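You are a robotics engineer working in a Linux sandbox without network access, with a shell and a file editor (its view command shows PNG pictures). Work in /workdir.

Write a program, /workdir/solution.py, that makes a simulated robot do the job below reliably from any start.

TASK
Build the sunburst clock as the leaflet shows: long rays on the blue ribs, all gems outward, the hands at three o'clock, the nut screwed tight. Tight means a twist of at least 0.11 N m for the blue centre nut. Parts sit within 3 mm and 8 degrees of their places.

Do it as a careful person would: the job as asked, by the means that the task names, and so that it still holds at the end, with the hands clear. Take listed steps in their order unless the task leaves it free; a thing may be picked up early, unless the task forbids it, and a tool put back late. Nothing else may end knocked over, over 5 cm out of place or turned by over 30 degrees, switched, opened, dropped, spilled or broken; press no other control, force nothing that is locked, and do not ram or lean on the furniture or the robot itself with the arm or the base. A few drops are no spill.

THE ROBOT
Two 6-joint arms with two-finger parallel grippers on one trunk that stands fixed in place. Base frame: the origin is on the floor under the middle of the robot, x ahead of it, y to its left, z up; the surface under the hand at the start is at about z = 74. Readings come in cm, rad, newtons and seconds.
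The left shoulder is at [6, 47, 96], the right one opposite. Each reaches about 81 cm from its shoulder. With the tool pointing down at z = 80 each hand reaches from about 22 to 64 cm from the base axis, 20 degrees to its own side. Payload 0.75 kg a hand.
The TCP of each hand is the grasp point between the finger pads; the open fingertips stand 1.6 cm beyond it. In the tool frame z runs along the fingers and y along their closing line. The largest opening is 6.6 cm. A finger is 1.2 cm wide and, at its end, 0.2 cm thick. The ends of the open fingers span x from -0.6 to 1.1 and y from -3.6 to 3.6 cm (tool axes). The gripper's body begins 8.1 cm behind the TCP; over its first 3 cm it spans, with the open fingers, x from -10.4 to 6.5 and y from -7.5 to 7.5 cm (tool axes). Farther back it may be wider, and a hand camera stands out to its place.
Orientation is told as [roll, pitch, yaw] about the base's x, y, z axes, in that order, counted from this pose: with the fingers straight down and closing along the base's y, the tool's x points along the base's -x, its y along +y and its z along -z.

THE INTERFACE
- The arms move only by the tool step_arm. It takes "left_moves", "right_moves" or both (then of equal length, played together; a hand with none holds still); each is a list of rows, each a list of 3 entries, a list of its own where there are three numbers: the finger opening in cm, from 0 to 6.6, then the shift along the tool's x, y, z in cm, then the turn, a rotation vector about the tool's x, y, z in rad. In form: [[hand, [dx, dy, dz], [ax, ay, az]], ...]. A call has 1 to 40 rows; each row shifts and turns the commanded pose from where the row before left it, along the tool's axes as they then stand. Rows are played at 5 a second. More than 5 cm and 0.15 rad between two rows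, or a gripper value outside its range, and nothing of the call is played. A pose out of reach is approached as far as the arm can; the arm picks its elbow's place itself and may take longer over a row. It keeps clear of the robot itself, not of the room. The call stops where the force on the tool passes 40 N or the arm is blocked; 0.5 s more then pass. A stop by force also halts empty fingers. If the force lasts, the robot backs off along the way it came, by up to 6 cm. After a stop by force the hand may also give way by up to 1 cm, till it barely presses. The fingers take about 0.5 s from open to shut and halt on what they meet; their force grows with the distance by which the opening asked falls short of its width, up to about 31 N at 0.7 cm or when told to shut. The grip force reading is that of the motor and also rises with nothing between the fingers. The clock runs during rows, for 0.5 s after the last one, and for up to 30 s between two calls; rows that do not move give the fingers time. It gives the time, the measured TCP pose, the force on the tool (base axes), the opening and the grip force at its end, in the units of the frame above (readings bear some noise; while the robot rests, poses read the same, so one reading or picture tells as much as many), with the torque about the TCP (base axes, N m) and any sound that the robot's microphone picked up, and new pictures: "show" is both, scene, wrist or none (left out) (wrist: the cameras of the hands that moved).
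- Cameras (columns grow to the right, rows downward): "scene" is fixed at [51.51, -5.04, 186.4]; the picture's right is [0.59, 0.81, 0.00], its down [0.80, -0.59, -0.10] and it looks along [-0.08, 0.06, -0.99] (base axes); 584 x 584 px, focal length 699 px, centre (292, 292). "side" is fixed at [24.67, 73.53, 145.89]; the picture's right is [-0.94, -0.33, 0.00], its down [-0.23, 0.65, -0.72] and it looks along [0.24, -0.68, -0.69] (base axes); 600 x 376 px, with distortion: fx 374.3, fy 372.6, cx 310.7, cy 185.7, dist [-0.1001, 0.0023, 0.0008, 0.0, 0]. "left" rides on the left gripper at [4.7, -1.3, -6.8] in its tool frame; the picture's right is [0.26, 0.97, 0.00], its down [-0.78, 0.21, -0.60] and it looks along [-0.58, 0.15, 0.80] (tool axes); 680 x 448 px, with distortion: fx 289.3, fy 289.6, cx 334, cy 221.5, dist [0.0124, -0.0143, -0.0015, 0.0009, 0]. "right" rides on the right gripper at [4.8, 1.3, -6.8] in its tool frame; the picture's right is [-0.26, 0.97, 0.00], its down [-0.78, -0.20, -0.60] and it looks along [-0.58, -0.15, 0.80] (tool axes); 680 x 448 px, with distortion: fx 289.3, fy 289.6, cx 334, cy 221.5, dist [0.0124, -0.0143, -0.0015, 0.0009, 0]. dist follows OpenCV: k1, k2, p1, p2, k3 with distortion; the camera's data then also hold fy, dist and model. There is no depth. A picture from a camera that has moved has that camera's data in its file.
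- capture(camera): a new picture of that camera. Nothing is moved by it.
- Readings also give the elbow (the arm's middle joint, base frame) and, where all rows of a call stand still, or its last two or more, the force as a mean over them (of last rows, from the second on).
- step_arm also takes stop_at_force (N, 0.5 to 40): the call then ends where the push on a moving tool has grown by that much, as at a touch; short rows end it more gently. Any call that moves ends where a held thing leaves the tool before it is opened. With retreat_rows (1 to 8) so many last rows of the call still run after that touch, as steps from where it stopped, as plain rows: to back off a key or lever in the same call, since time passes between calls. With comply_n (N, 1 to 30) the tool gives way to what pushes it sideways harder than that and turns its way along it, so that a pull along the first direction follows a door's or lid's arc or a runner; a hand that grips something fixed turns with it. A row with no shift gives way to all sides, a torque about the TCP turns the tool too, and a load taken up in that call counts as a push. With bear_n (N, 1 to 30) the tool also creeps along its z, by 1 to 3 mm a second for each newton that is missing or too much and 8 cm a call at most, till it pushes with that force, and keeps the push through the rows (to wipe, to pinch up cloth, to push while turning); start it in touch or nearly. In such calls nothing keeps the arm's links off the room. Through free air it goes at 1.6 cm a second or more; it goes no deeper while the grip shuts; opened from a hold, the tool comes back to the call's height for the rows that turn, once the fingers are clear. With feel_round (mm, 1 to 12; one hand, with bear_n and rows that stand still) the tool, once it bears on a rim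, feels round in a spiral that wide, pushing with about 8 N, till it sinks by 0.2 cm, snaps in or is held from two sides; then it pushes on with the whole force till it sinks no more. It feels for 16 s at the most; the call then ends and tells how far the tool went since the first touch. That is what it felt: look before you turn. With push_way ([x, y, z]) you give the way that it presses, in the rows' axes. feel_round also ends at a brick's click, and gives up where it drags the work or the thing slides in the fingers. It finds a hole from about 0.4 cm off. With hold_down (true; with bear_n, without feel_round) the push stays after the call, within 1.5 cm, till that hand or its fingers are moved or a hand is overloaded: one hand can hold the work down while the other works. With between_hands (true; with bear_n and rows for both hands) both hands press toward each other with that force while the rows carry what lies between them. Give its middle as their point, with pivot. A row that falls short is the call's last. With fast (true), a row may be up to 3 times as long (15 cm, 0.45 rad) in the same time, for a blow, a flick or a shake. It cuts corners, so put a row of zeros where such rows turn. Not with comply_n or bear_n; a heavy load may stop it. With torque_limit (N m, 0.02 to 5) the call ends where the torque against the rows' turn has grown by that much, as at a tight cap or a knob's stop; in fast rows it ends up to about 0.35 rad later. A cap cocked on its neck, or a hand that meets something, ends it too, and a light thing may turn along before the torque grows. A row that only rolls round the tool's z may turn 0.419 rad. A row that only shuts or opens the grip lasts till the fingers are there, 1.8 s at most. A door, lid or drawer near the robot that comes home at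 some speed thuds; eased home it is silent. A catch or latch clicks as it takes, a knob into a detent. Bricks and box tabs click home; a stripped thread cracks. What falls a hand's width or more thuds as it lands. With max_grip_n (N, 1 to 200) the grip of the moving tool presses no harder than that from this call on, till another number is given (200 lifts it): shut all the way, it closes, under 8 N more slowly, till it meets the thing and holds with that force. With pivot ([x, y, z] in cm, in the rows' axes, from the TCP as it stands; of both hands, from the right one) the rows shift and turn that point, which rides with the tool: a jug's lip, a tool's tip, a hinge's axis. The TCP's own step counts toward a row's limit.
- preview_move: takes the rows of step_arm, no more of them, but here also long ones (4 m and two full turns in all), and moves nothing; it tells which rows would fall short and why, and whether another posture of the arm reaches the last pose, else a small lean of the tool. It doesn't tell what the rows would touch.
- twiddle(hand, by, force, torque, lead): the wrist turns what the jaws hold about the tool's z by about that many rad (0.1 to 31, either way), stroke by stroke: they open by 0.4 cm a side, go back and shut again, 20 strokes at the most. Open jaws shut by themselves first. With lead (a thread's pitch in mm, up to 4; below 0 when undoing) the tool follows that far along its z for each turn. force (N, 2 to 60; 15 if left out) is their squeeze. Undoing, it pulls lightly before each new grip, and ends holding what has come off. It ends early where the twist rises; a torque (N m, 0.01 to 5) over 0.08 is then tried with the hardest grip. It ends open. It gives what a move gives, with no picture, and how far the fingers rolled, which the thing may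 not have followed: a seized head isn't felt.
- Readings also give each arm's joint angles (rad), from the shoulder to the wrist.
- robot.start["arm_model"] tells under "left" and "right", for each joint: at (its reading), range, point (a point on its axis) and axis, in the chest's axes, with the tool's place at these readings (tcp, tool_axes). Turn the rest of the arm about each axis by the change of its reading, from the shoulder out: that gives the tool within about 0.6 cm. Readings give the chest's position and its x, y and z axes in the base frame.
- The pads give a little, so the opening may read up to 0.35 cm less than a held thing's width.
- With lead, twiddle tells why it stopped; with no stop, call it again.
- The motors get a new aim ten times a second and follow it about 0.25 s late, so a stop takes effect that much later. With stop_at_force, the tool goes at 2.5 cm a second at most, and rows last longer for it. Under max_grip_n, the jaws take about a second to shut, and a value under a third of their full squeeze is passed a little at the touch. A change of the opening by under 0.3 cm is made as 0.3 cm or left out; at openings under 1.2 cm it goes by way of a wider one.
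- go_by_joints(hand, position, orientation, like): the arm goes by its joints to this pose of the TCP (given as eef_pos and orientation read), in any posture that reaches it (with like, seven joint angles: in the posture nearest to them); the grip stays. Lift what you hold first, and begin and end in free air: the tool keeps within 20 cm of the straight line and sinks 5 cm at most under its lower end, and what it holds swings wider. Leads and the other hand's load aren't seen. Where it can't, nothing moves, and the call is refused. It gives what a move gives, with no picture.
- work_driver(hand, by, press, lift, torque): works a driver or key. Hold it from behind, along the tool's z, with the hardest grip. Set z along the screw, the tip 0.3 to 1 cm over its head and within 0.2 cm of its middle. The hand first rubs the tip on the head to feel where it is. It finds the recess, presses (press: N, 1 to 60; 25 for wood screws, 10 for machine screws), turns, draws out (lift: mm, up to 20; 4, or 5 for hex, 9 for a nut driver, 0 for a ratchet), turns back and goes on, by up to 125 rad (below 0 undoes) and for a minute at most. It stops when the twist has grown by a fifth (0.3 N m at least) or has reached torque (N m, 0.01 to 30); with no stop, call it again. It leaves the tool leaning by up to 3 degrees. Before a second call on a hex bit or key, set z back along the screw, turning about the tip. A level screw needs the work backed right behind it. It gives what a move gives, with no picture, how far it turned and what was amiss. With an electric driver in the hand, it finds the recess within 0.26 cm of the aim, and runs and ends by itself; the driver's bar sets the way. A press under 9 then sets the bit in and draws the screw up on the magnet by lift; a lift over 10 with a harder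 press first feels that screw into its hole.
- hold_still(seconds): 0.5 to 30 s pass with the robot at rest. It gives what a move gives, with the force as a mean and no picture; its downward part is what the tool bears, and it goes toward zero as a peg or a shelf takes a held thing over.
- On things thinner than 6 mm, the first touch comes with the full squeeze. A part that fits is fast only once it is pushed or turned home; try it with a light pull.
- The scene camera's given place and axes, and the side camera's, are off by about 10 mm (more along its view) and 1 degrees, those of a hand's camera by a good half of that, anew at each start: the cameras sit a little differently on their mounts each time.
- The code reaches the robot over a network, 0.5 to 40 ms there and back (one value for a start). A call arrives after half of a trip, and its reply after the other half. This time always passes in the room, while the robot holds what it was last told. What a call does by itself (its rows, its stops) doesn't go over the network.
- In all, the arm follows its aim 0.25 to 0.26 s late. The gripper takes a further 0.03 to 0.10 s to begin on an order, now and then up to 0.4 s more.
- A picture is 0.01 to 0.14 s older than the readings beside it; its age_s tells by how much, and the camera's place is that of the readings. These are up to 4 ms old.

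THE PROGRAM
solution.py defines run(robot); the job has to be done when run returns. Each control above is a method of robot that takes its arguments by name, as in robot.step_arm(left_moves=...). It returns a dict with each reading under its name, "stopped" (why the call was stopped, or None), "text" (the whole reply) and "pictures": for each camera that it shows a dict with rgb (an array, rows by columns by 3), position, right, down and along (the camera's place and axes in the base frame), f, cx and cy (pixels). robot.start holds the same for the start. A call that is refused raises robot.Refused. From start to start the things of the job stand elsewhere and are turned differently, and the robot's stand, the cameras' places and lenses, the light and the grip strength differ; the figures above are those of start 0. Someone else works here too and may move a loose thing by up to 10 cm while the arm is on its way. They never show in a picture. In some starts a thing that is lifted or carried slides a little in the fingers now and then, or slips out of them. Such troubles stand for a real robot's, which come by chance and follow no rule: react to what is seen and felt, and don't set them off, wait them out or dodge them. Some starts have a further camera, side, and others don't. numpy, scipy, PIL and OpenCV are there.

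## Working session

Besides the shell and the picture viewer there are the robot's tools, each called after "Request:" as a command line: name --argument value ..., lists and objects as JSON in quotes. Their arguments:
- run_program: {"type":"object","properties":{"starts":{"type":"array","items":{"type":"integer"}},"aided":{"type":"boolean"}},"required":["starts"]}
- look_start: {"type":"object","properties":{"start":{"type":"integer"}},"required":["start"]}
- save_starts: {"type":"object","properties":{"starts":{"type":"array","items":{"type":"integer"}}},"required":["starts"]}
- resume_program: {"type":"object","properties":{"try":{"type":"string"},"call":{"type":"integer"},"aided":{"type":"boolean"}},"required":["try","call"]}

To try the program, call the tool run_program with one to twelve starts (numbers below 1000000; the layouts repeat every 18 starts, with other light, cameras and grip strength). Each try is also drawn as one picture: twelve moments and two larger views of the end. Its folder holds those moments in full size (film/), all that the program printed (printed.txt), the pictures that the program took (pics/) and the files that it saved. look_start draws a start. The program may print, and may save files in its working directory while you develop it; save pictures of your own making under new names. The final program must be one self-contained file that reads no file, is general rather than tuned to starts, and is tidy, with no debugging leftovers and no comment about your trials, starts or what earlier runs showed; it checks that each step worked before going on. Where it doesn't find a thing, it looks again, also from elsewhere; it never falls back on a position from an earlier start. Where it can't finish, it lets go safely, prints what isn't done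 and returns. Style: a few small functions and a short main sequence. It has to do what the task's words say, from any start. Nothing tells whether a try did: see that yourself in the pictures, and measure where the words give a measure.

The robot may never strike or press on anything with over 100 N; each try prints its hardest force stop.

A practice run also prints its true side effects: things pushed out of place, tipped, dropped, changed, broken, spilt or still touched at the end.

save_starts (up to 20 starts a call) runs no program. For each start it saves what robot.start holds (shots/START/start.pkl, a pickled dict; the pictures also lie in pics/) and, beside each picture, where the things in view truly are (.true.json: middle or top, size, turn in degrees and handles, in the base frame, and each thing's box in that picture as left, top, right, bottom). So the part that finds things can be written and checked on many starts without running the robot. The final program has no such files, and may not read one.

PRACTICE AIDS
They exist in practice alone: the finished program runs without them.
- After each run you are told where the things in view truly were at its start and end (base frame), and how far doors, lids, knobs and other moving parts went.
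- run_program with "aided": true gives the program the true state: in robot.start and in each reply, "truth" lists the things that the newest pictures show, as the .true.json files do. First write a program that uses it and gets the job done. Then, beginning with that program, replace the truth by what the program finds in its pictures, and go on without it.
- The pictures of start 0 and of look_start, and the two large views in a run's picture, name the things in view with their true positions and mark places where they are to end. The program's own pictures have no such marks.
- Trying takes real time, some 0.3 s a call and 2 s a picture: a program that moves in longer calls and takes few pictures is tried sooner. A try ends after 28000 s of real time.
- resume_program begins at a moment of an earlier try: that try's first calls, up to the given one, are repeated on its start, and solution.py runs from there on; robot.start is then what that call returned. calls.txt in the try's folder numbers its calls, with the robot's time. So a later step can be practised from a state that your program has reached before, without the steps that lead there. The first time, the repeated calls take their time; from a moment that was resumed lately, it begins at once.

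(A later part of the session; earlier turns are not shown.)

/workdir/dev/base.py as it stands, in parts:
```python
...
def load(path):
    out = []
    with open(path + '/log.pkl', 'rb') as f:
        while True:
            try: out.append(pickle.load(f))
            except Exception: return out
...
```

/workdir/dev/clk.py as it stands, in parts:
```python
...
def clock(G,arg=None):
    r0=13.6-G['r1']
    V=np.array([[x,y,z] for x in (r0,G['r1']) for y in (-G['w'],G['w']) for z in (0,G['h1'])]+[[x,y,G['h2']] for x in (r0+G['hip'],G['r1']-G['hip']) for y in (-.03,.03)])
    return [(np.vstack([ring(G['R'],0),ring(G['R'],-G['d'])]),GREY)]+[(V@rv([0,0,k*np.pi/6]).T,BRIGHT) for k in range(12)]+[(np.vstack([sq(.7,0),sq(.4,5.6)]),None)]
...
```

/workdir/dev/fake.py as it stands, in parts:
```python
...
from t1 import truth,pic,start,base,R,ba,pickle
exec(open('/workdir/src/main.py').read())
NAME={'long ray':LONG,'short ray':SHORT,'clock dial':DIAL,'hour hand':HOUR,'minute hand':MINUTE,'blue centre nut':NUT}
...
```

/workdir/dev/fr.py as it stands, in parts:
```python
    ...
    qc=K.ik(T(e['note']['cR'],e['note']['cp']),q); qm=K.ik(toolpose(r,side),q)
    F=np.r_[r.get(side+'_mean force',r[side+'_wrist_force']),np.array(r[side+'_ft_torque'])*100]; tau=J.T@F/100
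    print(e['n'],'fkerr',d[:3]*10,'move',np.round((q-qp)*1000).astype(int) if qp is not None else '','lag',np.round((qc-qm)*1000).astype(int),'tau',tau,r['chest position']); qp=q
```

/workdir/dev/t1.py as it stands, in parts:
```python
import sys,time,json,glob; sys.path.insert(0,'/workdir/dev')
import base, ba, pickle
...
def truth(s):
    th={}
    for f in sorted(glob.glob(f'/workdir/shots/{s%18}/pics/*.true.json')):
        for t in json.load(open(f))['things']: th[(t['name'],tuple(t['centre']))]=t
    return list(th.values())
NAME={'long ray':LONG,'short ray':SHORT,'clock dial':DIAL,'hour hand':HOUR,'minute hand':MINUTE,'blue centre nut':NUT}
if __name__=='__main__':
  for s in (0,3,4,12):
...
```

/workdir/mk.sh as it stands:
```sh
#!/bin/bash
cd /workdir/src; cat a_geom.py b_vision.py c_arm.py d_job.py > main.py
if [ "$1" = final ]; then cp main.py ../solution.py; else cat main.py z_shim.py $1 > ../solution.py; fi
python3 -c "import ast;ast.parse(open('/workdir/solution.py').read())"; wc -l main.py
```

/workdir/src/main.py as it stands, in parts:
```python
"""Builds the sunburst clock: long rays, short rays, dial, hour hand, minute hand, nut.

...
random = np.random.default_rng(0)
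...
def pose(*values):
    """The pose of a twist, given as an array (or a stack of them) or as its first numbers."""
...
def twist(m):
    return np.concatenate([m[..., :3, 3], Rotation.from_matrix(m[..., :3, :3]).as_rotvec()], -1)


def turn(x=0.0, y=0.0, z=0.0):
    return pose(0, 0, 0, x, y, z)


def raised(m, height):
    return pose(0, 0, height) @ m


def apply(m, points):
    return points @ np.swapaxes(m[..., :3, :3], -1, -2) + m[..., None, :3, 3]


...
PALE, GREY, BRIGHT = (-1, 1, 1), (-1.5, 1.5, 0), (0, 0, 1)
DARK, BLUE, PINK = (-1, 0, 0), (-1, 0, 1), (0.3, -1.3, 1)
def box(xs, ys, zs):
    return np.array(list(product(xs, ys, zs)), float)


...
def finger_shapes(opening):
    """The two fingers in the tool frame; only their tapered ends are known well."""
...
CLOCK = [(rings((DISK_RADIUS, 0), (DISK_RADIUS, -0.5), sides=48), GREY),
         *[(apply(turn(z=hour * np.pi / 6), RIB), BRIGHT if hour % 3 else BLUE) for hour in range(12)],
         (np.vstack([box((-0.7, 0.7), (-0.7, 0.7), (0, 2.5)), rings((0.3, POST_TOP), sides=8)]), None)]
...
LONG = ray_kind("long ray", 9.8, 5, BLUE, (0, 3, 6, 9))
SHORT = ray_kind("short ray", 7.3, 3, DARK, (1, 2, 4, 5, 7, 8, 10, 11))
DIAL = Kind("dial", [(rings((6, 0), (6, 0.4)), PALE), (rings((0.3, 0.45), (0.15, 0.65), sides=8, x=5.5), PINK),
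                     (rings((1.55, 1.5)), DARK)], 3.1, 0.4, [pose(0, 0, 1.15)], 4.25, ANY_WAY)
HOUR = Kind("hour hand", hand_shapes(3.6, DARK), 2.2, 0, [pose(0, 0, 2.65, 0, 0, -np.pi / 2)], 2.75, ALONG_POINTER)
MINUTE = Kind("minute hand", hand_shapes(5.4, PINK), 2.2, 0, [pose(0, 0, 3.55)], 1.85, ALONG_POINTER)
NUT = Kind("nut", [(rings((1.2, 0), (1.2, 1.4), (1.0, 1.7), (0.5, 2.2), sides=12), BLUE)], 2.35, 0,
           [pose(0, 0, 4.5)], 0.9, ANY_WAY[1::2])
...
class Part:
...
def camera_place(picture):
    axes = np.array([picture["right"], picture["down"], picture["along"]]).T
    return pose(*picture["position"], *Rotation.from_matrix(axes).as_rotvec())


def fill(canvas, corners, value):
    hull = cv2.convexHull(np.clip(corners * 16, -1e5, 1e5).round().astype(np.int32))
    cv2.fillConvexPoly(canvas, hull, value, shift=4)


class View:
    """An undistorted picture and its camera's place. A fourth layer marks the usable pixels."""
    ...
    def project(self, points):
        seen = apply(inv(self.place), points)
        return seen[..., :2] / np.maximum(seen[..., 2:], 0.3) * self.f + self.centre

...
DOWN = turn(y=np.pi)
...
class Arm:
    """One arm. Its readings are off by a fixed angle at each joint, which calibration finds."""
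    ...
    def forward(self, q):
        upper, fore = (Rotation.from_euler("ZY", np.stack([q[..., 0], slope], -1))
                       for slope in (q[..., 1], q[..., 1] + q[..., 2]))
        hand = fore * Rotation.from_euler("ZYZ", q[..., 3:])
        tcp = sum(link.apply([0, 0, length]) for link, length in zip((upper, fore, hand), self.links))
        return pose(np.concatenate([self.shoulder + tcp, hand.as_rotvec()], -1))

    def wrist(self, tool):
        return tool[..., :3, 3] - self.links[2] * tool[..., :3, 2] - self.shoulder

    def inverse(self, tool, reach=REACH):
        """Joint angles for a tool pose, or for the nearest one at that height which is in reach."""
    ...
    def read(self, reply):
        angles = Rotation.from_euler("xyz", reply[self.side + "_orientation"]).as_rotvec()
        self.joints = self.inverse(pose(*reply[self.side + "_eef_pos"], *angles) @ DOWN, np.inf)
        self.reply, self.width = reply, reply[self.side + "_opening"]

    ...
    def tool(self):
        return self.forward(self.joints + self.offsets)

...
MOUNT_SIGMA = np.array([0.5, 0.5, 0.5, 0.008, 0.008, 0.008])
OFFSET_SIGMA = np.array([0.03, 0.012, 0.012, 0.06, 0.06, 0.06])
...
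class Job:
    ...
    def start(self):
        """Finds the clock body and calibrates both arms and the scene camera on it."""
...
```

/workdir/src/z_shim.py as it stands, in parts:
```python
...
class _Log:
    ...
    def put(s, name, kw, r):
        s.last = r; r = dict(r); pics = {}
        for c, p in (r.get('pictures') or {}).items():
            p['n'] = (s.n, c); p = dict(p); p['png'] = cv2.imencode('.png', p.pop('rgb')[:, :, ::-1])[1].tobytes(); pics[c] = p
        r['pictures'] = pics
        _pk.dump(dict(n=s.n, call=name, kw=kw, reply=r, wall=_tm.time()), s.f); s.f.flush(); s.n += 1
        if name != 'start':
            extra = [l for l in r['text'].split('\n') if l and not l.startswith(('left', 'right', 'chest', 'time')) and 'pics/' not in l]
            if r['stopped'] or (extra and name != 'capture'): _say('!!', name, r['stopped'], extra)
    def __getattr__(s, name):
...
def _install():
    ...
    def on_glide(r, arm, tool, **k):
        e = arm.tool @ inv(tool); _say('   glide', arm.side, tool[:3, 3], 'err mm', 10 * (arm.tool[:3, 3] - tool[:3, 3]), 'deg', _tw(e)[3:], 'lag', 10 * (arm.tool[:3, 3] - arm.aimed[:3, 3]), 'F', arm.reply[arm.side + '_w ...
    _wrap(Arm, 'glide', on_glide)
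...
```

```bash
cd /workdir; sed -i "s/s.last = r; r = dict(r)/s.last = r if 'time' in r else s.last; r = dict(r)/; s/if r\['stopped'\] or/if r.get('stopped') or/; s/_say('!!', name, r\['stopped'\], extra)/_say('!!', name, r.get('stopped'), extra)/; s/r\['text'\].split/r.get('text', '').split/" src/z_shim.py; ./mk.sh; cd dev; cat > sim.py <<'E'
"""crude kinematic stand-in: python3 sim.py START [event...]"""
import sys,os,time; sys.path.insert(0,'/workdir/dev')
from t1 import truth,pickle,np,cv2
import runpy,types
G=types.SimpleNamespace(**runpy.run_path('/workdir/src/main.py')); globals().update({k:v for k,v in vars(G).items() if k[0]!='_'})
NAME={'long ray':LONG,'short ray':SHORT,'clock dial':DIAL,'hour hand':HOUR,'minute hand':MINUTE,'blue centre nut':NUT}
class Fake:
    class Refused(Exception): pass
    def __init__(s,n,events):
        s.start=pickle.load(open(f'/workdir/shots/{n}/start.pkl','rb')); s.arms={k:Arm(s,k) for k in ('left','right')}; T=truth(n); s.t=0; s.ev=events; s.picks=0
        mh=[t for t in T if t['name']=='minute hand'][0]['centre']; s.clock=pose(mh[0]-.6,mh[1]+37.2,77.3); s.parts=[]; s.rng=np.random.default_rng(n)
        for t in T:
            k=NAME[t['name']]; p=Part(k,pose(*t['centre'][:2],75-k.bottom,0,0,np.radians(t['yaw']+90))@pose({HOUR:-1.25,MINUTE:-2.15}.get(k,0))); s.parts.append(p)
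            if t['tilt']==90: p.pose=raised(p.pose,.07)@turn(x=np.pi/2)
        for a in s.arms.values(): a.offsets=s.rng.normal(size=6)*OFFSET_SIGMA*.6; a.cmd=a.forward(a.joints); a.cam=a.mount; a.mount=a.mount@pose(s.rng.normal(size=6)*MOUNT_SIGMA*.6); a.held=None
    def reply(s,stopped=None):
        r=dict(time=s.t,stopped=stopped,text='',pictures={})
        for k,a in s.arms.items():
            m=a.forward(a.joints); r[k+'_eef_pos']=m[:3,3].tolist(); r[k+'_orientation']=Rotation.from_matrix((m@DOWN)[:3,:3]).as_euler('xyz').tolist(); r[k+'_opening']=a.width; r[k+'_wrist_force']=[0,0,0]; r[k+'_ft_torque']=[0,0,0]
        return r
    def drop(s,p):
        for seat in p.kind.seats:
            e=twist(inv(s.clock@seat)@p.pose)
            if norm(e[:2])<.25 and abs(e[2])<1 and (abs(e[5])<.1 or p.kind is NUT): p.pose=s.clock@seat@turn(z=e[5]*(p.kind is NUT)); return
        k=round(np.arctan2(p.pose[2,1],p.pose[2,2])/(np.pi/2)); z=78.1 if norm(p.pose[:2,3]-s.clock[:2,3])<10 else 75
        p.pose=pose(*p.pose[:2,3],z-p.kind.bottom+.07*(k%2),0,0,np.arctan2(p.pose[1,0],p.pose[0,0]))@turn(x=k*np.pi/2)
    def step_arm(s,left_moves=None,right_moves=None,**kw):
        for k,rows in (('left',left_moves),('right',right_moves)):
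            a=s.arms[k]
            for o,d,w in rows or []:
                assert norm(d)<=5 and (norm(w)<=.15 or norm(w[:2])==0 and abs(w[2])<=.419) and 0<=o<=6.6 and len(rows)<=40,(o,d,w)
                a.cmd=a.cmd@pose(*d,*w); q=a.inverse(a.cmd,99); assert norm(a.wrist(a.cmd))<60.55 and abs(q[5])<3.05 and abs(q[5]-a.joints[5])<1,(a.wrist(a.cmd),q); a.joints=q; s.t+=.2
                if a.held:
                    p,h=a.held; p.pose=a.tool@h
                    if o>p.kind.width: a.held=None; s.drop(p)
                    elif f'slip{s.picks}' in s.ev and p.pose[2,3]>79.5: s.ev.remove(f'slip{s.picks}'); a.held=None; s.drop(p); a.width=0; return s.reply('left the tool')
                    elif f'slide{s.picks}' in s.ev and p.pose[2,3]>79: s.ev.remove(f'slide{s.picks}'); a.held=(p,pose(.5,0,.2,0,.15)@h)
                elif o<a.width:
                    for p in s.parts:
                        h=inv(a.tool)@p.pose
                        if o<p.kind.width<a.width and abs(h[1,3])<.7 and abs(h[0,3])<3 and abs(h[2,3]-1.3)<2:
                            h[1,3]=0; a.held=(p,h); s.picks+=1
                            if p.kind in (LONG,SHORT):
                                R=h[:3,:3]; j=abs(R[1]).argmax(); y=np.array([0,np.sign(R[1,j]),0]); h[:3,:3]=Rotation.align_vectors([y],[R[:,j]])[0].as_matrix()@R
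                a.width=a.held[0].kind.width-.1 if a.held else o
        s.t+=.5; return s.reply()
    def twiddle(s,hand,**kw):
        a=s.arms[hand]
        if a.held: s.drop(a.held[0]); a.held=None
        a.width=3.2; return {**s.reply(),'text':'the twist rose'}
    def capture(s,camera):
        p=dict(s.start['pictures'][camera]); p.pop('dist',0); p['fy']=p['f']; im=np.zeros_like(p['rgb'])+np.uint8([215,165,100]); a=s.arms.get(camera); place=camera_place(p)
        if a:
            place=a.tool@a.mount; m=a.forward(a.joints)@a.cam; p.update(position=m[:3,3],right=m[:3,0],down=m[:3,1],along=m[:3,2])
            if f'move{s.picks}' in s.ev:
                s.ev.remove(f'move{s.picks}'); q=min(s.parts,key=lambda q:norm(q.pose[:3,3]-a.tool[:3,3])); q.pose=pose(-3,4)@q.pose
        v=View(p,place); big=cv2.resize(im,None,fx=2,fy=2)
        def paint(pts,fr,c):
            w=apply(fr,pts); w=w[apply(inv(place),w)[:,2]>.5]
            if len(w)>2: fill(big,v.project(w)*2+.5,c)
        paint(box(np.linspace(-16,16,9),np.linspace(-45,45,19),[-2.3]),s.clock,(170,80,85))
        for pts,c in CLOCK: paint(pts,s.clock,{GREY:(55,55,58),BRIGHT:(235,235,235),BLUE:(60,120,230),None:(120,90,20)}[c])
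        for q in sorted(s.parts,key=lambda q:q.pose[2,3]):
            sh=q.kind.shapes
            if q.pose[2,2]<.3 and q.kind in (LONG,SHORT): sh=[sh[-1],(sh[0][0],PALE)]
            for pts,c in sh: paint(pts,q.pose,{GREY:(190,160,160),PALE:(240,240,240),DARK:(30,30,30) if q.kind is not DIAL else (150,140,130),BLUE:(30,100,220),PINK:(240,50,140),None:(200,200,200)}[c])
        if a:
            for pts,c in finger_shapes(a.width): paint(pts,a.tool,(35,32,32))
        p['rgb']=np.clip(cv2.resize(big,None,fx=.5,fy=.5,interpolation=cv2.INTER_AREA)+s.rng.normal(size=im.shape)*3,0,255).astype(np.uint8)
        return dict(text='',stopped=None,pictures={camera:p})
if __name__=='__main__':
    os.makedirs(f'/tmp/sim{sys.argv[1]}',exist_ok=True); os.chdir(f'/tmp/sim{sys.argv[1]}'); f=Fake(int(sys.argv[1]),sys.argv[2:])
    try: runpy.run_path('/workdir/solution.py')['run'](f)
    finally: print('seated',sum(any(norm((p.pose-f.clock@t)[:3,3])<.01 for t in p.kind.seats) for p in f.parts),'picks',f.picks)
E
time python3 sim.py 0; head -c 6000 /tmp/sim0/trace.txt | tail -n +30 | cut -c1-200
```

```text
742 main.py
Not finished: no arm can bring the long ray to its place
cpu 20 sim 150.99999999999997 calls 94
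seated 1 picks 4
[32 54s]    fit calibrate clock 1 sup 0.99 sc 928 at [43.58 -1.32 77.32] moved [-0.   -0.   -0.01 -0.04  0.09  0.06]
[32 54s]    fit calibrate clock 1 sup 1.00 sc 1047 at [43.57 -1.31 77.35] moved [-0.    0.01  0.02  0.06  0.05 -0.05]
[32 54s]    fit calibrate clock 1 sup 1.00 sc 1127 at [43.58 -1.32 77.33] moved [ 0.  0.  0.  0.  0. -0.]
[32 54s] adjust [43.6  -1.3  77.32  0.    0.    0.01] [0.14 0.41 0.3  0.1  0.47 0.12 0.53 0.76 0.47 0.76 0.23 0.37 0.29 0.64 0.73 0.13 0.56 1.7 ] (array([ 0.13,  0.  ,  0.18,  0.2 , -1.06,  0.74]), ar
[32 54s] parts nut(43.6,25.2,15) long ray(46.6,13.9,165) dial(52.3,-27.1,5) long ray(46.1,36.9,65) long ray(53.6,23.4,0) long ray(53.6,28.4,0) minute hand(42.1,-38.3,0) hour hand(47.1,-42.6,-150) shor
[32 54s] route long ray [46.6  13.95 75.6 ] left grip [-0.67  0.    1.32] tilt 0 to [43.59  7.8  77.9 ] True
[35 67s]    fit locate long ray 1 sup 0.97 sc 494 at [46.63 13.99 75.62] moved [-0.02 -0.05  0.02 -0.02 -0.04  0.99]
[35 67s]    fit locate long ray 1 sup 0.96 sc 502 at [46.64 13.99 75.68] moved [-0.03 -0.05  0.08  0.01  0.76  0.96]
[35 67s] route long ray [46.63 13.99 75.62] left grip [-0.67  0.    1.32] tilt 0 to [43.59  7.8  77.9 ] True
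[37 68s]    fit locate long ray 2 sup 0.98 sc 1242 at [46.63 13.99 75.62] moved [-0.   -0.    0.02 -0.09  0.12  0.06]
[37 68s]    fit locate long ray 2 sup 0.98 sc 1243 at [46.63 13.99 75.63] moved [-0.01  0.    0.01  0.51  0.5   0.03]
[38 69s]    glide left [47.28 13.83 77.65] err mm [ 0. -0.  0.] deg [ 0. -0.  0.] lag [-0.  0.  0.] F [0, 0, 0]
[39 70s]    glide left [47.28 13.83 76.95] err mm [-0. -0.  0.] deg [-0.  0. -0.] lag [-0.  0.  0.] F [0, 0, 0]
[40 71s]    grip 0 1.2 [47.28 13.83 76.95]
[42 80s]    fit put long ray 1 sup 0.88 sc 612 at [43.61  7.75 80.56] moved [-0.05 -0.01  0.06  0.18  0.61  0.12]
[43 81s]    glide left [43.58  7.16 80.96] err mm [ 0. -0. -0.] deg [-0.  0. -0.] lag [-0.  0.  0.] F [0, 0, 0]
[44 82s]    glide left [43.58  7.16 80.31] err mm [0. 0. 0.] deg [ 0.  0. -0.] lag [-0.  0.  0.] F [0, 0, 0]
[45 83s]    glide left [43.58  7.16 79.63] err mm [0. 0. 0.] deg [ 0. -0.  0.] lag [-0.  0.  0.] F [
real	0m14.131s
user	0m20.186s
sys	0m0.256s
```

```bash
cd /workdir && cat mk.sh && wc -l src/* && cat src/a_geom.py src/b_vision.py
```

```text
#!/bin/bash
cd /workdir/src; cat a_geom.py b_vision.py c_arm.py d_job.py > main.py
if [ "$1" = final ]; then cp main.py ../solution.py; else cat main.py z_shim.py $1 > ../solution.py; fi
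python3 -c "import ast;ast.parse(open('/workdir/solution.py').read())"; wc -l main.py
  140 src/a_geom.py
  136 src/b_vision.py
  203 src/c_arm.py
  263 src/d_job.py
  742 src/main.py
   66 src/z_shim.py
 1550 total
"""Builds the sunburst clock: long rays, short rays, dial, hour hand, minute hand, nut.

The scene camera tells roughly where things lie. Each hand's camera is calibrated on the bare
clock body, then measures every part before it is gripped, in the grip, and on its seat.
Units are cm and rad; a pose is a 4x4 matrix, a twist a shift and a rotation vector.
"""
from dataclasses import dataclass, field
from itertools import count, product

import cv2
import numpy as np
from numpy.linalg import inv, norm
from scipy.optimize import least_squares, linear_sum_assignment
from scipy.spatial.transform import Rotation

random = np.random.default_rng(0)


class Stuck(Exception):
    """The job cannot go on."""


# ---------------------------------------------------------------- poses

def pose(*values):
    """The pose of a twist, given as an array (or a stack of them) or as its first numbers."""
    t = np.asarray(values[0]) if np.ndim(values[0]) else np.pad(values, (0, 6 - len(values)))
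    m = np.tile(np.eye(4), t.shape[:-1] + (1, 1))
    m[..., :3, :3] = Rotation.from_rotvec(t[..., 3:]).as_matrix()
    m[..., :3, 3] = t[..., :3]
    return m


def twist(m):
    return np.concatenate([m[..., :3, 3], Rotation.from_matrix(m[..., :3, :3]).as_rotvec()], -1)


def turn(x=0.0, y=0.0, z=0.0):
    return pose(0, 0, 0, x, y, z)


def raised(m, height):
    return pose(0, 0, height) @ m


def apply(m, points):
    return points @ np.swapaxes(m[..., :3, :3], -1, -2) + m[..., None, :3, 3]


# ---------------------------------------------------------------- what things look like
# A shape is a convex point set and the mix of red, green and blue in which it outshines what
# borders on it (None: it only hides). Later shapes cover earlier ones.

PALE, GREY, BRIGHT = (-1, 1, 1), (-1.5, 1.5, 0), (0, 0, 1)
DARK, BLUE, PINK = (-1, 0, 0), (-1, 0, 1), (0.3, -1.3, 1)


def box(xs, ys, zs):
    return np.array(list(product(xs, ys, zs)), float)


def rings(*radii_and_heights, sides=24, x=0.0):
    angles = np.arange(sides) * 2 * np.pi / sides
    return np.array([[x + r * np.cos(a), r * np.sin(a), z]
                     for r, z in radii_and_heights for a in angles])


def ray_shapes(length, tiles, gem_colour):
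    ends, sides, top = (-length / 2, length / 2), (-0.65, 0.65), 0.58
    starts = np.linspace(ends[0] + 2.56, ends[1] - 2.43, tiles)
    return [(box(ends, sides, (-top, top)), GREY), (box(ends, sides, [top]), PALE),
            *[(box((x, x + 0.9), (-0.45, 0.45), [top + 0.05]), DARK) for x in starts],
            (rings((0.59, top + 0.05), (0.3, 0.92), sides=12, x=ends[1] - 0.72), gem_colour)]


def hand_shapes(length, colour):
    faces = (0.05, 0.3)
    pointer = np.vstack([box([1], (-0.3, 0.3), faces), box([length - 1.2], (-0.46, 0.46), faces),
                         box([length], [0], faces)])
    return [(pointer, colour), (rings((1.1, 0), (1.1, 0.9)), colour)]


def finger_shapes(opening):
    """The two fingers in the tool frame; only their tapered ends are known well."""
    def cut(z):
        along = (1.6 - z) / 3.1
        return box((-0.16 - 1.075 * along, 0.83 + 0.628 * along),
                   opening / 2 + np.array([0.007 + 0.291 * along, 0.167 + 1.34 * along]), [z])
    return [(np.vstack([cut(low), cut(high)]) * [1, side, 1], colour)
            for low, high, colour in ((1.6, -1.5, DARK), (-1.4, -5.5, None)) for side in (-1, 1)]


RIB = np.vstack([box((5.0, 8.6), (-0.246, 0.246), (0, 0.56)), box((5.21, 8.39), (-0.03, 0.03), [0.78])])
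POST_TOP, DISK_RADIUS, DISK_HEIGHT, MAT_HEIGHT = 5.4, 10.46, 2.3, 1.0
CLOCK = [(rings((DISK_RADIUS, 0), (DISK_RADIUS, -0.5), sides=48), GREY),
         *[(apply(turn(z=hour * np.pi / 6), RIB), BRIGHT if hour % 3 else BLUE) for hour in range(12)],
         (np.vstack([box((-0.7, 0.7), (-0.7, 0.7), (0, 2.5)), rings((0.3, POST_TOP), sides=8)]), None)]


@dataclass(eq=False)
class Kind:
    """A kind of part. Its frame has x toward the gem, the 12 or the pointer, and z up."""
    name: str
    shapes: list
    width: float       # between the fingers
    floor: float       # height of the face that the fingertips have to stay above
    seats: list        # where it ends, in the clock's frame
    entry: float       # height over its seat at which it first meets the rib or the post
    headings: tuple    # ways that the hand may face when it grips
    offsets: tuple = (0.0,)   # places along x where it may be gripped

    @property
    def bottom(self):
        return min(points[:, 2].min() for points, _ in self.shapes)


def ray_kind(name, length, tiles, gem_colour, hours):
    seats = [turn(z=hour * np.pi / 6) @ pose(4.2 + length / 2, 0, 0.58) for hour in hours]
    return Kind(name, ray_shapes(length, tiles, gem_colour), 1.3, -0.58, seats, 0.8, (0, np.pi), (-2, -1, 0, 1))


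ANY_WAY = tuple(np.radians(np.arange(0, 360, 15)))
ALONG_POINTER = tuple(a for a in ANY_WAY if abs(np.cos(a)) > 0.7)
LONG = ray_kind("long ray", 9.8, 5, BLUE, (0, 3, 6, 9))
SHORT = ray_kind("short ray", 7.3, 3, DARK, (1, 2, 4, 5, 7, 8, 10, 11))
DIAL = Kind("dial", [(rings((6, 0), (6, 0.4)), PALE), (rings((0.3, 0.45), (0.15, 0.65), sides=8, x=5.5), PINK),
                     (rings((1.55, 1.5)), DARK)], 3.1, 0.4, [pose(0, 0, 1.15)], 4.25, ANY_WAY)
HOUR = Kind("hour hand", hand_shapes(3.6, DARK), 2.2, 0, [pose(0, 0, 2.65, 0, 0, -np.pi / 2)], 2.75, ALONG_POINTER)
MINUTE = Kind("minute hand", hand_shapes(5.4, PINK), 2.2, 0, [pose(0, 0, 3.55)], 1.85, ALONG_POINTER)
NUT = Kind("nut", [(rings((1.2, 0), (1.2, 1.4), (1.0, 1.7), (0.5, 2.2), sides=12), BLUE)], 2.35, 0,
           [pose(0, 0, 4.5)], 0.9, ANY_WAY[1::2])
ORDER = (LONG, SHORT, DIAL, HOUR, MINUTE, NUT)


@dataclass(eq=False)
class Part:
    kind: Kind
    pose: np.ndarray


# ---------------------------------------------------------------- seeing

def camera_place(picture):
    axes = np.array([picture["right"], picture["down"], picture["along"]]).T
    return pose(*picture["position"], *Rotation.from_matrix(axes).as_rotvec())


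def fill(canvas, corners, value):
    hull = cv2.convexHull(np.clip(corners * 16, -1e5, 1e5).round().astype(np.int32))
    cv2.fillConvexPoly(canvas, hull, value, shift=4)


class View:
    """An undistorted picture and its camera's place. A fourth layer marks the usable pixels."""

    def __init__(self, picture, place):
        self.place, self.f, self.centre = place, picture["f"], np.array([picture["cx"], picture["cy"]])
        lens = np.array([[self.f, 0, picture["cx"]], [0, picture.get("fy", self.f), picture["cy"]], [0, 0, 1]])
        ideal = lens.copy()
        ideal[1, 1] = self.f
        image = np.dstack([picture["rgb"], np.ones(picture["rgb"].shape[:2])]).astype(np.float32)
        self.image = cv2.undistort(image, lens, np.array(picture.get("dist", np.zeros(5))), None, ideal)

    def project(self, points):
        seen = apply(inv(self.place), points)
        return seen[..., :2] / np.maximum(seen[..., 2:], 0.3) * self.f + self.centre

    def hide(self, shapes, frame):
        mask = np.zeros(self.image.shape[:2], np.uint8)
        for points, _ in shapes:
            fill(mask, self.project(apply(frame, points)), 1)
        self.image[cv2.dilate(mask, np.ones((5, 5))) > 0, 3] = 0
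        return self

    def from_above(self, xs, ys, z):
        """The picture as it falls on a level plane; rows follow y and columns x."""
        grid = np.stack(np.broadcast_arrays(xs[None], ys[:, None], z), -1)
        return pixels(self.image, self.project(grid))


def pixels(image, spots):
    return cv2.remap(image, spots.astype(np.float32), None, cv2.INTER_LINEAR)


class Outline:
    """Spots along the visible edges of some shapes in one view, and how they move with a twist."""

    def __init__(self, view, shapes, frame, spacing):
        layers, found = np.full(view.image.shape[:2], -1, np.float32), []
        for layer, (points, colour) in enumerate(shapes):
            corners = view.project(apply(frame, points))
            fill(layers, corners, layer)
            loop = cv2.convexHull(corners.astype(np.float32), returnPoints=False)[:, 0]
            loop = np.r_[loop, loop[0]]
            sides = np.diff(corners[loop], axis=0)
            run = np.r_[0, np.cumsum(norm(sides, axis=1))]
            if colour:
                at = np.linspace(0, run[-1], 2 * int(np.clip(run[-1] / spacing, 8, 150)) + 1)[1::2]
                found.append(np.c_[np.array([np.interp(at, run, axis) for axis in points[loop].T]).T,
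                                   sides[np.searchsorted(run, at) - 1, ::-1] * [1, -1],
                                   np.tile([*colour, layer], (len(at), 1))])
        points, normals, colours, layer = np.split(np.vstack(found), [3, 5, 8], axis=1)
        normals = normals / (norm(normals, axis=1, keepdims=True) + 1e-9)
        spots = view.project(apply(frame, points))
        near = spots + np.multiply.outer([-1.5, 1.5, 3], normals)
        keep = ((pixels(layers, near) <= layer.T) & (pixels(view.image, near)[..., 3] > 0.9)).all(0)
        keep[0] |= not keep.any()
        self.view, self.spots, self.normals = view, spots[keep], normals[keep]
        self.colours = colours[keep].astype(np.float32)
        self.flow = (view.project(apply(frame @ pose(1e-4 * np.eye(6)), points[keep])) - self.spots) / 1e-4
        self.across = (self.flow * self.normals).sum(-1).T

    def contrast(self, moves, blur):
        """The step in colour across each spot, after each of some moves in the picture."""
        image = cv2.blur(self.view.image, (2 * blur + 1,) * 2)
        inner, outer = (pixels(image, moves + (self.spots + side * (blur + 0.5) * self.normals)) for side in (-1, 1))
        return np.einsum("mnc,nc->mn", (inner - outer)[..., :3], self.colours) * (inner[..., 3] * outer[..., 3]) ** 2

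    def on_edge(self):
        before, here, after = self.contrast(np.multiply.outer([-2.5, 0, 2.5], self.normals), 1)
        return (here > 12) & (here > before) & (here > after)


@dataclass
class Fit:
    pose: np.ndarray
    support: float            # share of the outline that lies on an edge of the right colour
    score: float
    information: np.ndarray   # inverse covariance of the pose's twist


def fit(views, shapes, guess, sigma, reach):
    """Moves a guessed pose, uncertain by the twist sigma or reach pixels, till the outlines match."""
    sigma, best = np.array(sigma), np.zeros((1, 6))
    for scale in np.geomspace(reach, 0.15, int(3 * np.log(reach / 0.15))):
        outlines = [Outline(view, shapes, guess @ pose(best[0]), 4 + scale) for view in views]
        across = np.vstack([o.across for o in outlines])
        spread = inv(6 * across.T @ across / len(across) / scale ** 2 + np.diag(2 / sigma ** 2))
        size = 600 if scale > 1 else 200
        trials = np.vstack([best, best[random.integers(len(best), size=size)]
                            + random.normal(size=(size, 6)) @ np.linalg.cholesky(spread).T])
        scores = -2 * ((trials / sigma) ** 2).sum(1)
        for o in outlines:
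            steps = o.contrast(np.tensordot(trials - best[0], o.flow, 1), max(1, round(scale / 2)))
            scores += np.arcsinh(np.maximum(steps, -10) / 20).sum(1) * (1 + scale / 4)
        best = trials[np.argsort(-scores)[:20 if scale > 1 else 5]]
    on_edge = np.concatenate([o.on_edge() for o in outlines])
    return Fit(guess @ pose(best[0]), on_edge.sum() / max(len(on_edge), 20), scores.max(),
               across[on_edge].T @ across[on_edge] / 1.5 ** 2)


def search(view, shapes, centre, half, cell, turns=np.radians(np.arange(0, 360, 5))):
    """Level poses round centre at which the shapes match the picture, as (score, pose), best first."""
    xs, ys = (centre[i] + np.arange(-half[i], half[i], cell) for i in (0, 1))
    size = int(max(norm(points[:, :2], axis=1).max() for points, _ in shapes) / cell) + 1
    scores, total = np.zeros((len(turns), len(ys), len(xs)), np.float32), 0
    for colour in {colour for _, colour in shapes if colour}:
        group = [points for points, c in shapes if c == colour]
        plan = view.from_above(xs, ys, centre[2] + np.vstack(group)[:, 2].mean())
        slope = np.gradient(cv2.GaussianBlur(plan[..., :3] @ np.float32(colour), (0, 0), 0.7))
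        slope = slope / (np.hypot(*slope) + 8) * cv2.erode(plan[..., 3], None)
        inflow = -np.gradient(slope[0], axis=0) - np.gradient(slope[1], axis=1)
        edge = sum(cv2.arcLength(cv2.convexHull(np.float32(p[:, :2] / cell)), True) for p in group)
        total += edge ** 0.5
        for layer, angle in zip(scores, turns):
            mask = np.zeros((8 * size + 4,) * 2, np.float32)
            for points in group:
                fill(mask, 4 * (apply(turn(z=angle), points)[:, :2] / cell + size) + 1.5, 1)
            mask = cv2.resize(mask, None, fx=0.25, fy=0.25, interpolation=cv2.INTER_AREA)
            layer += cv2.filter2D(inflow, -1, mask, borderType=cv2.BORDER_CONSTANT) / edge ** 0.5
    top = scores.max(0)
    peaks = sorted(np.argwhere(top == cv2.dilate(top, np.ones((5, 5)))), key=lambda p: -top[tuple(p)])
    return [(top[j, i] / total, pose(xs[i], ys[j], centre[2], 0, 0, turns[scores[:, j, i].argmax()]))
            for j, i in peaks[:150]]
```

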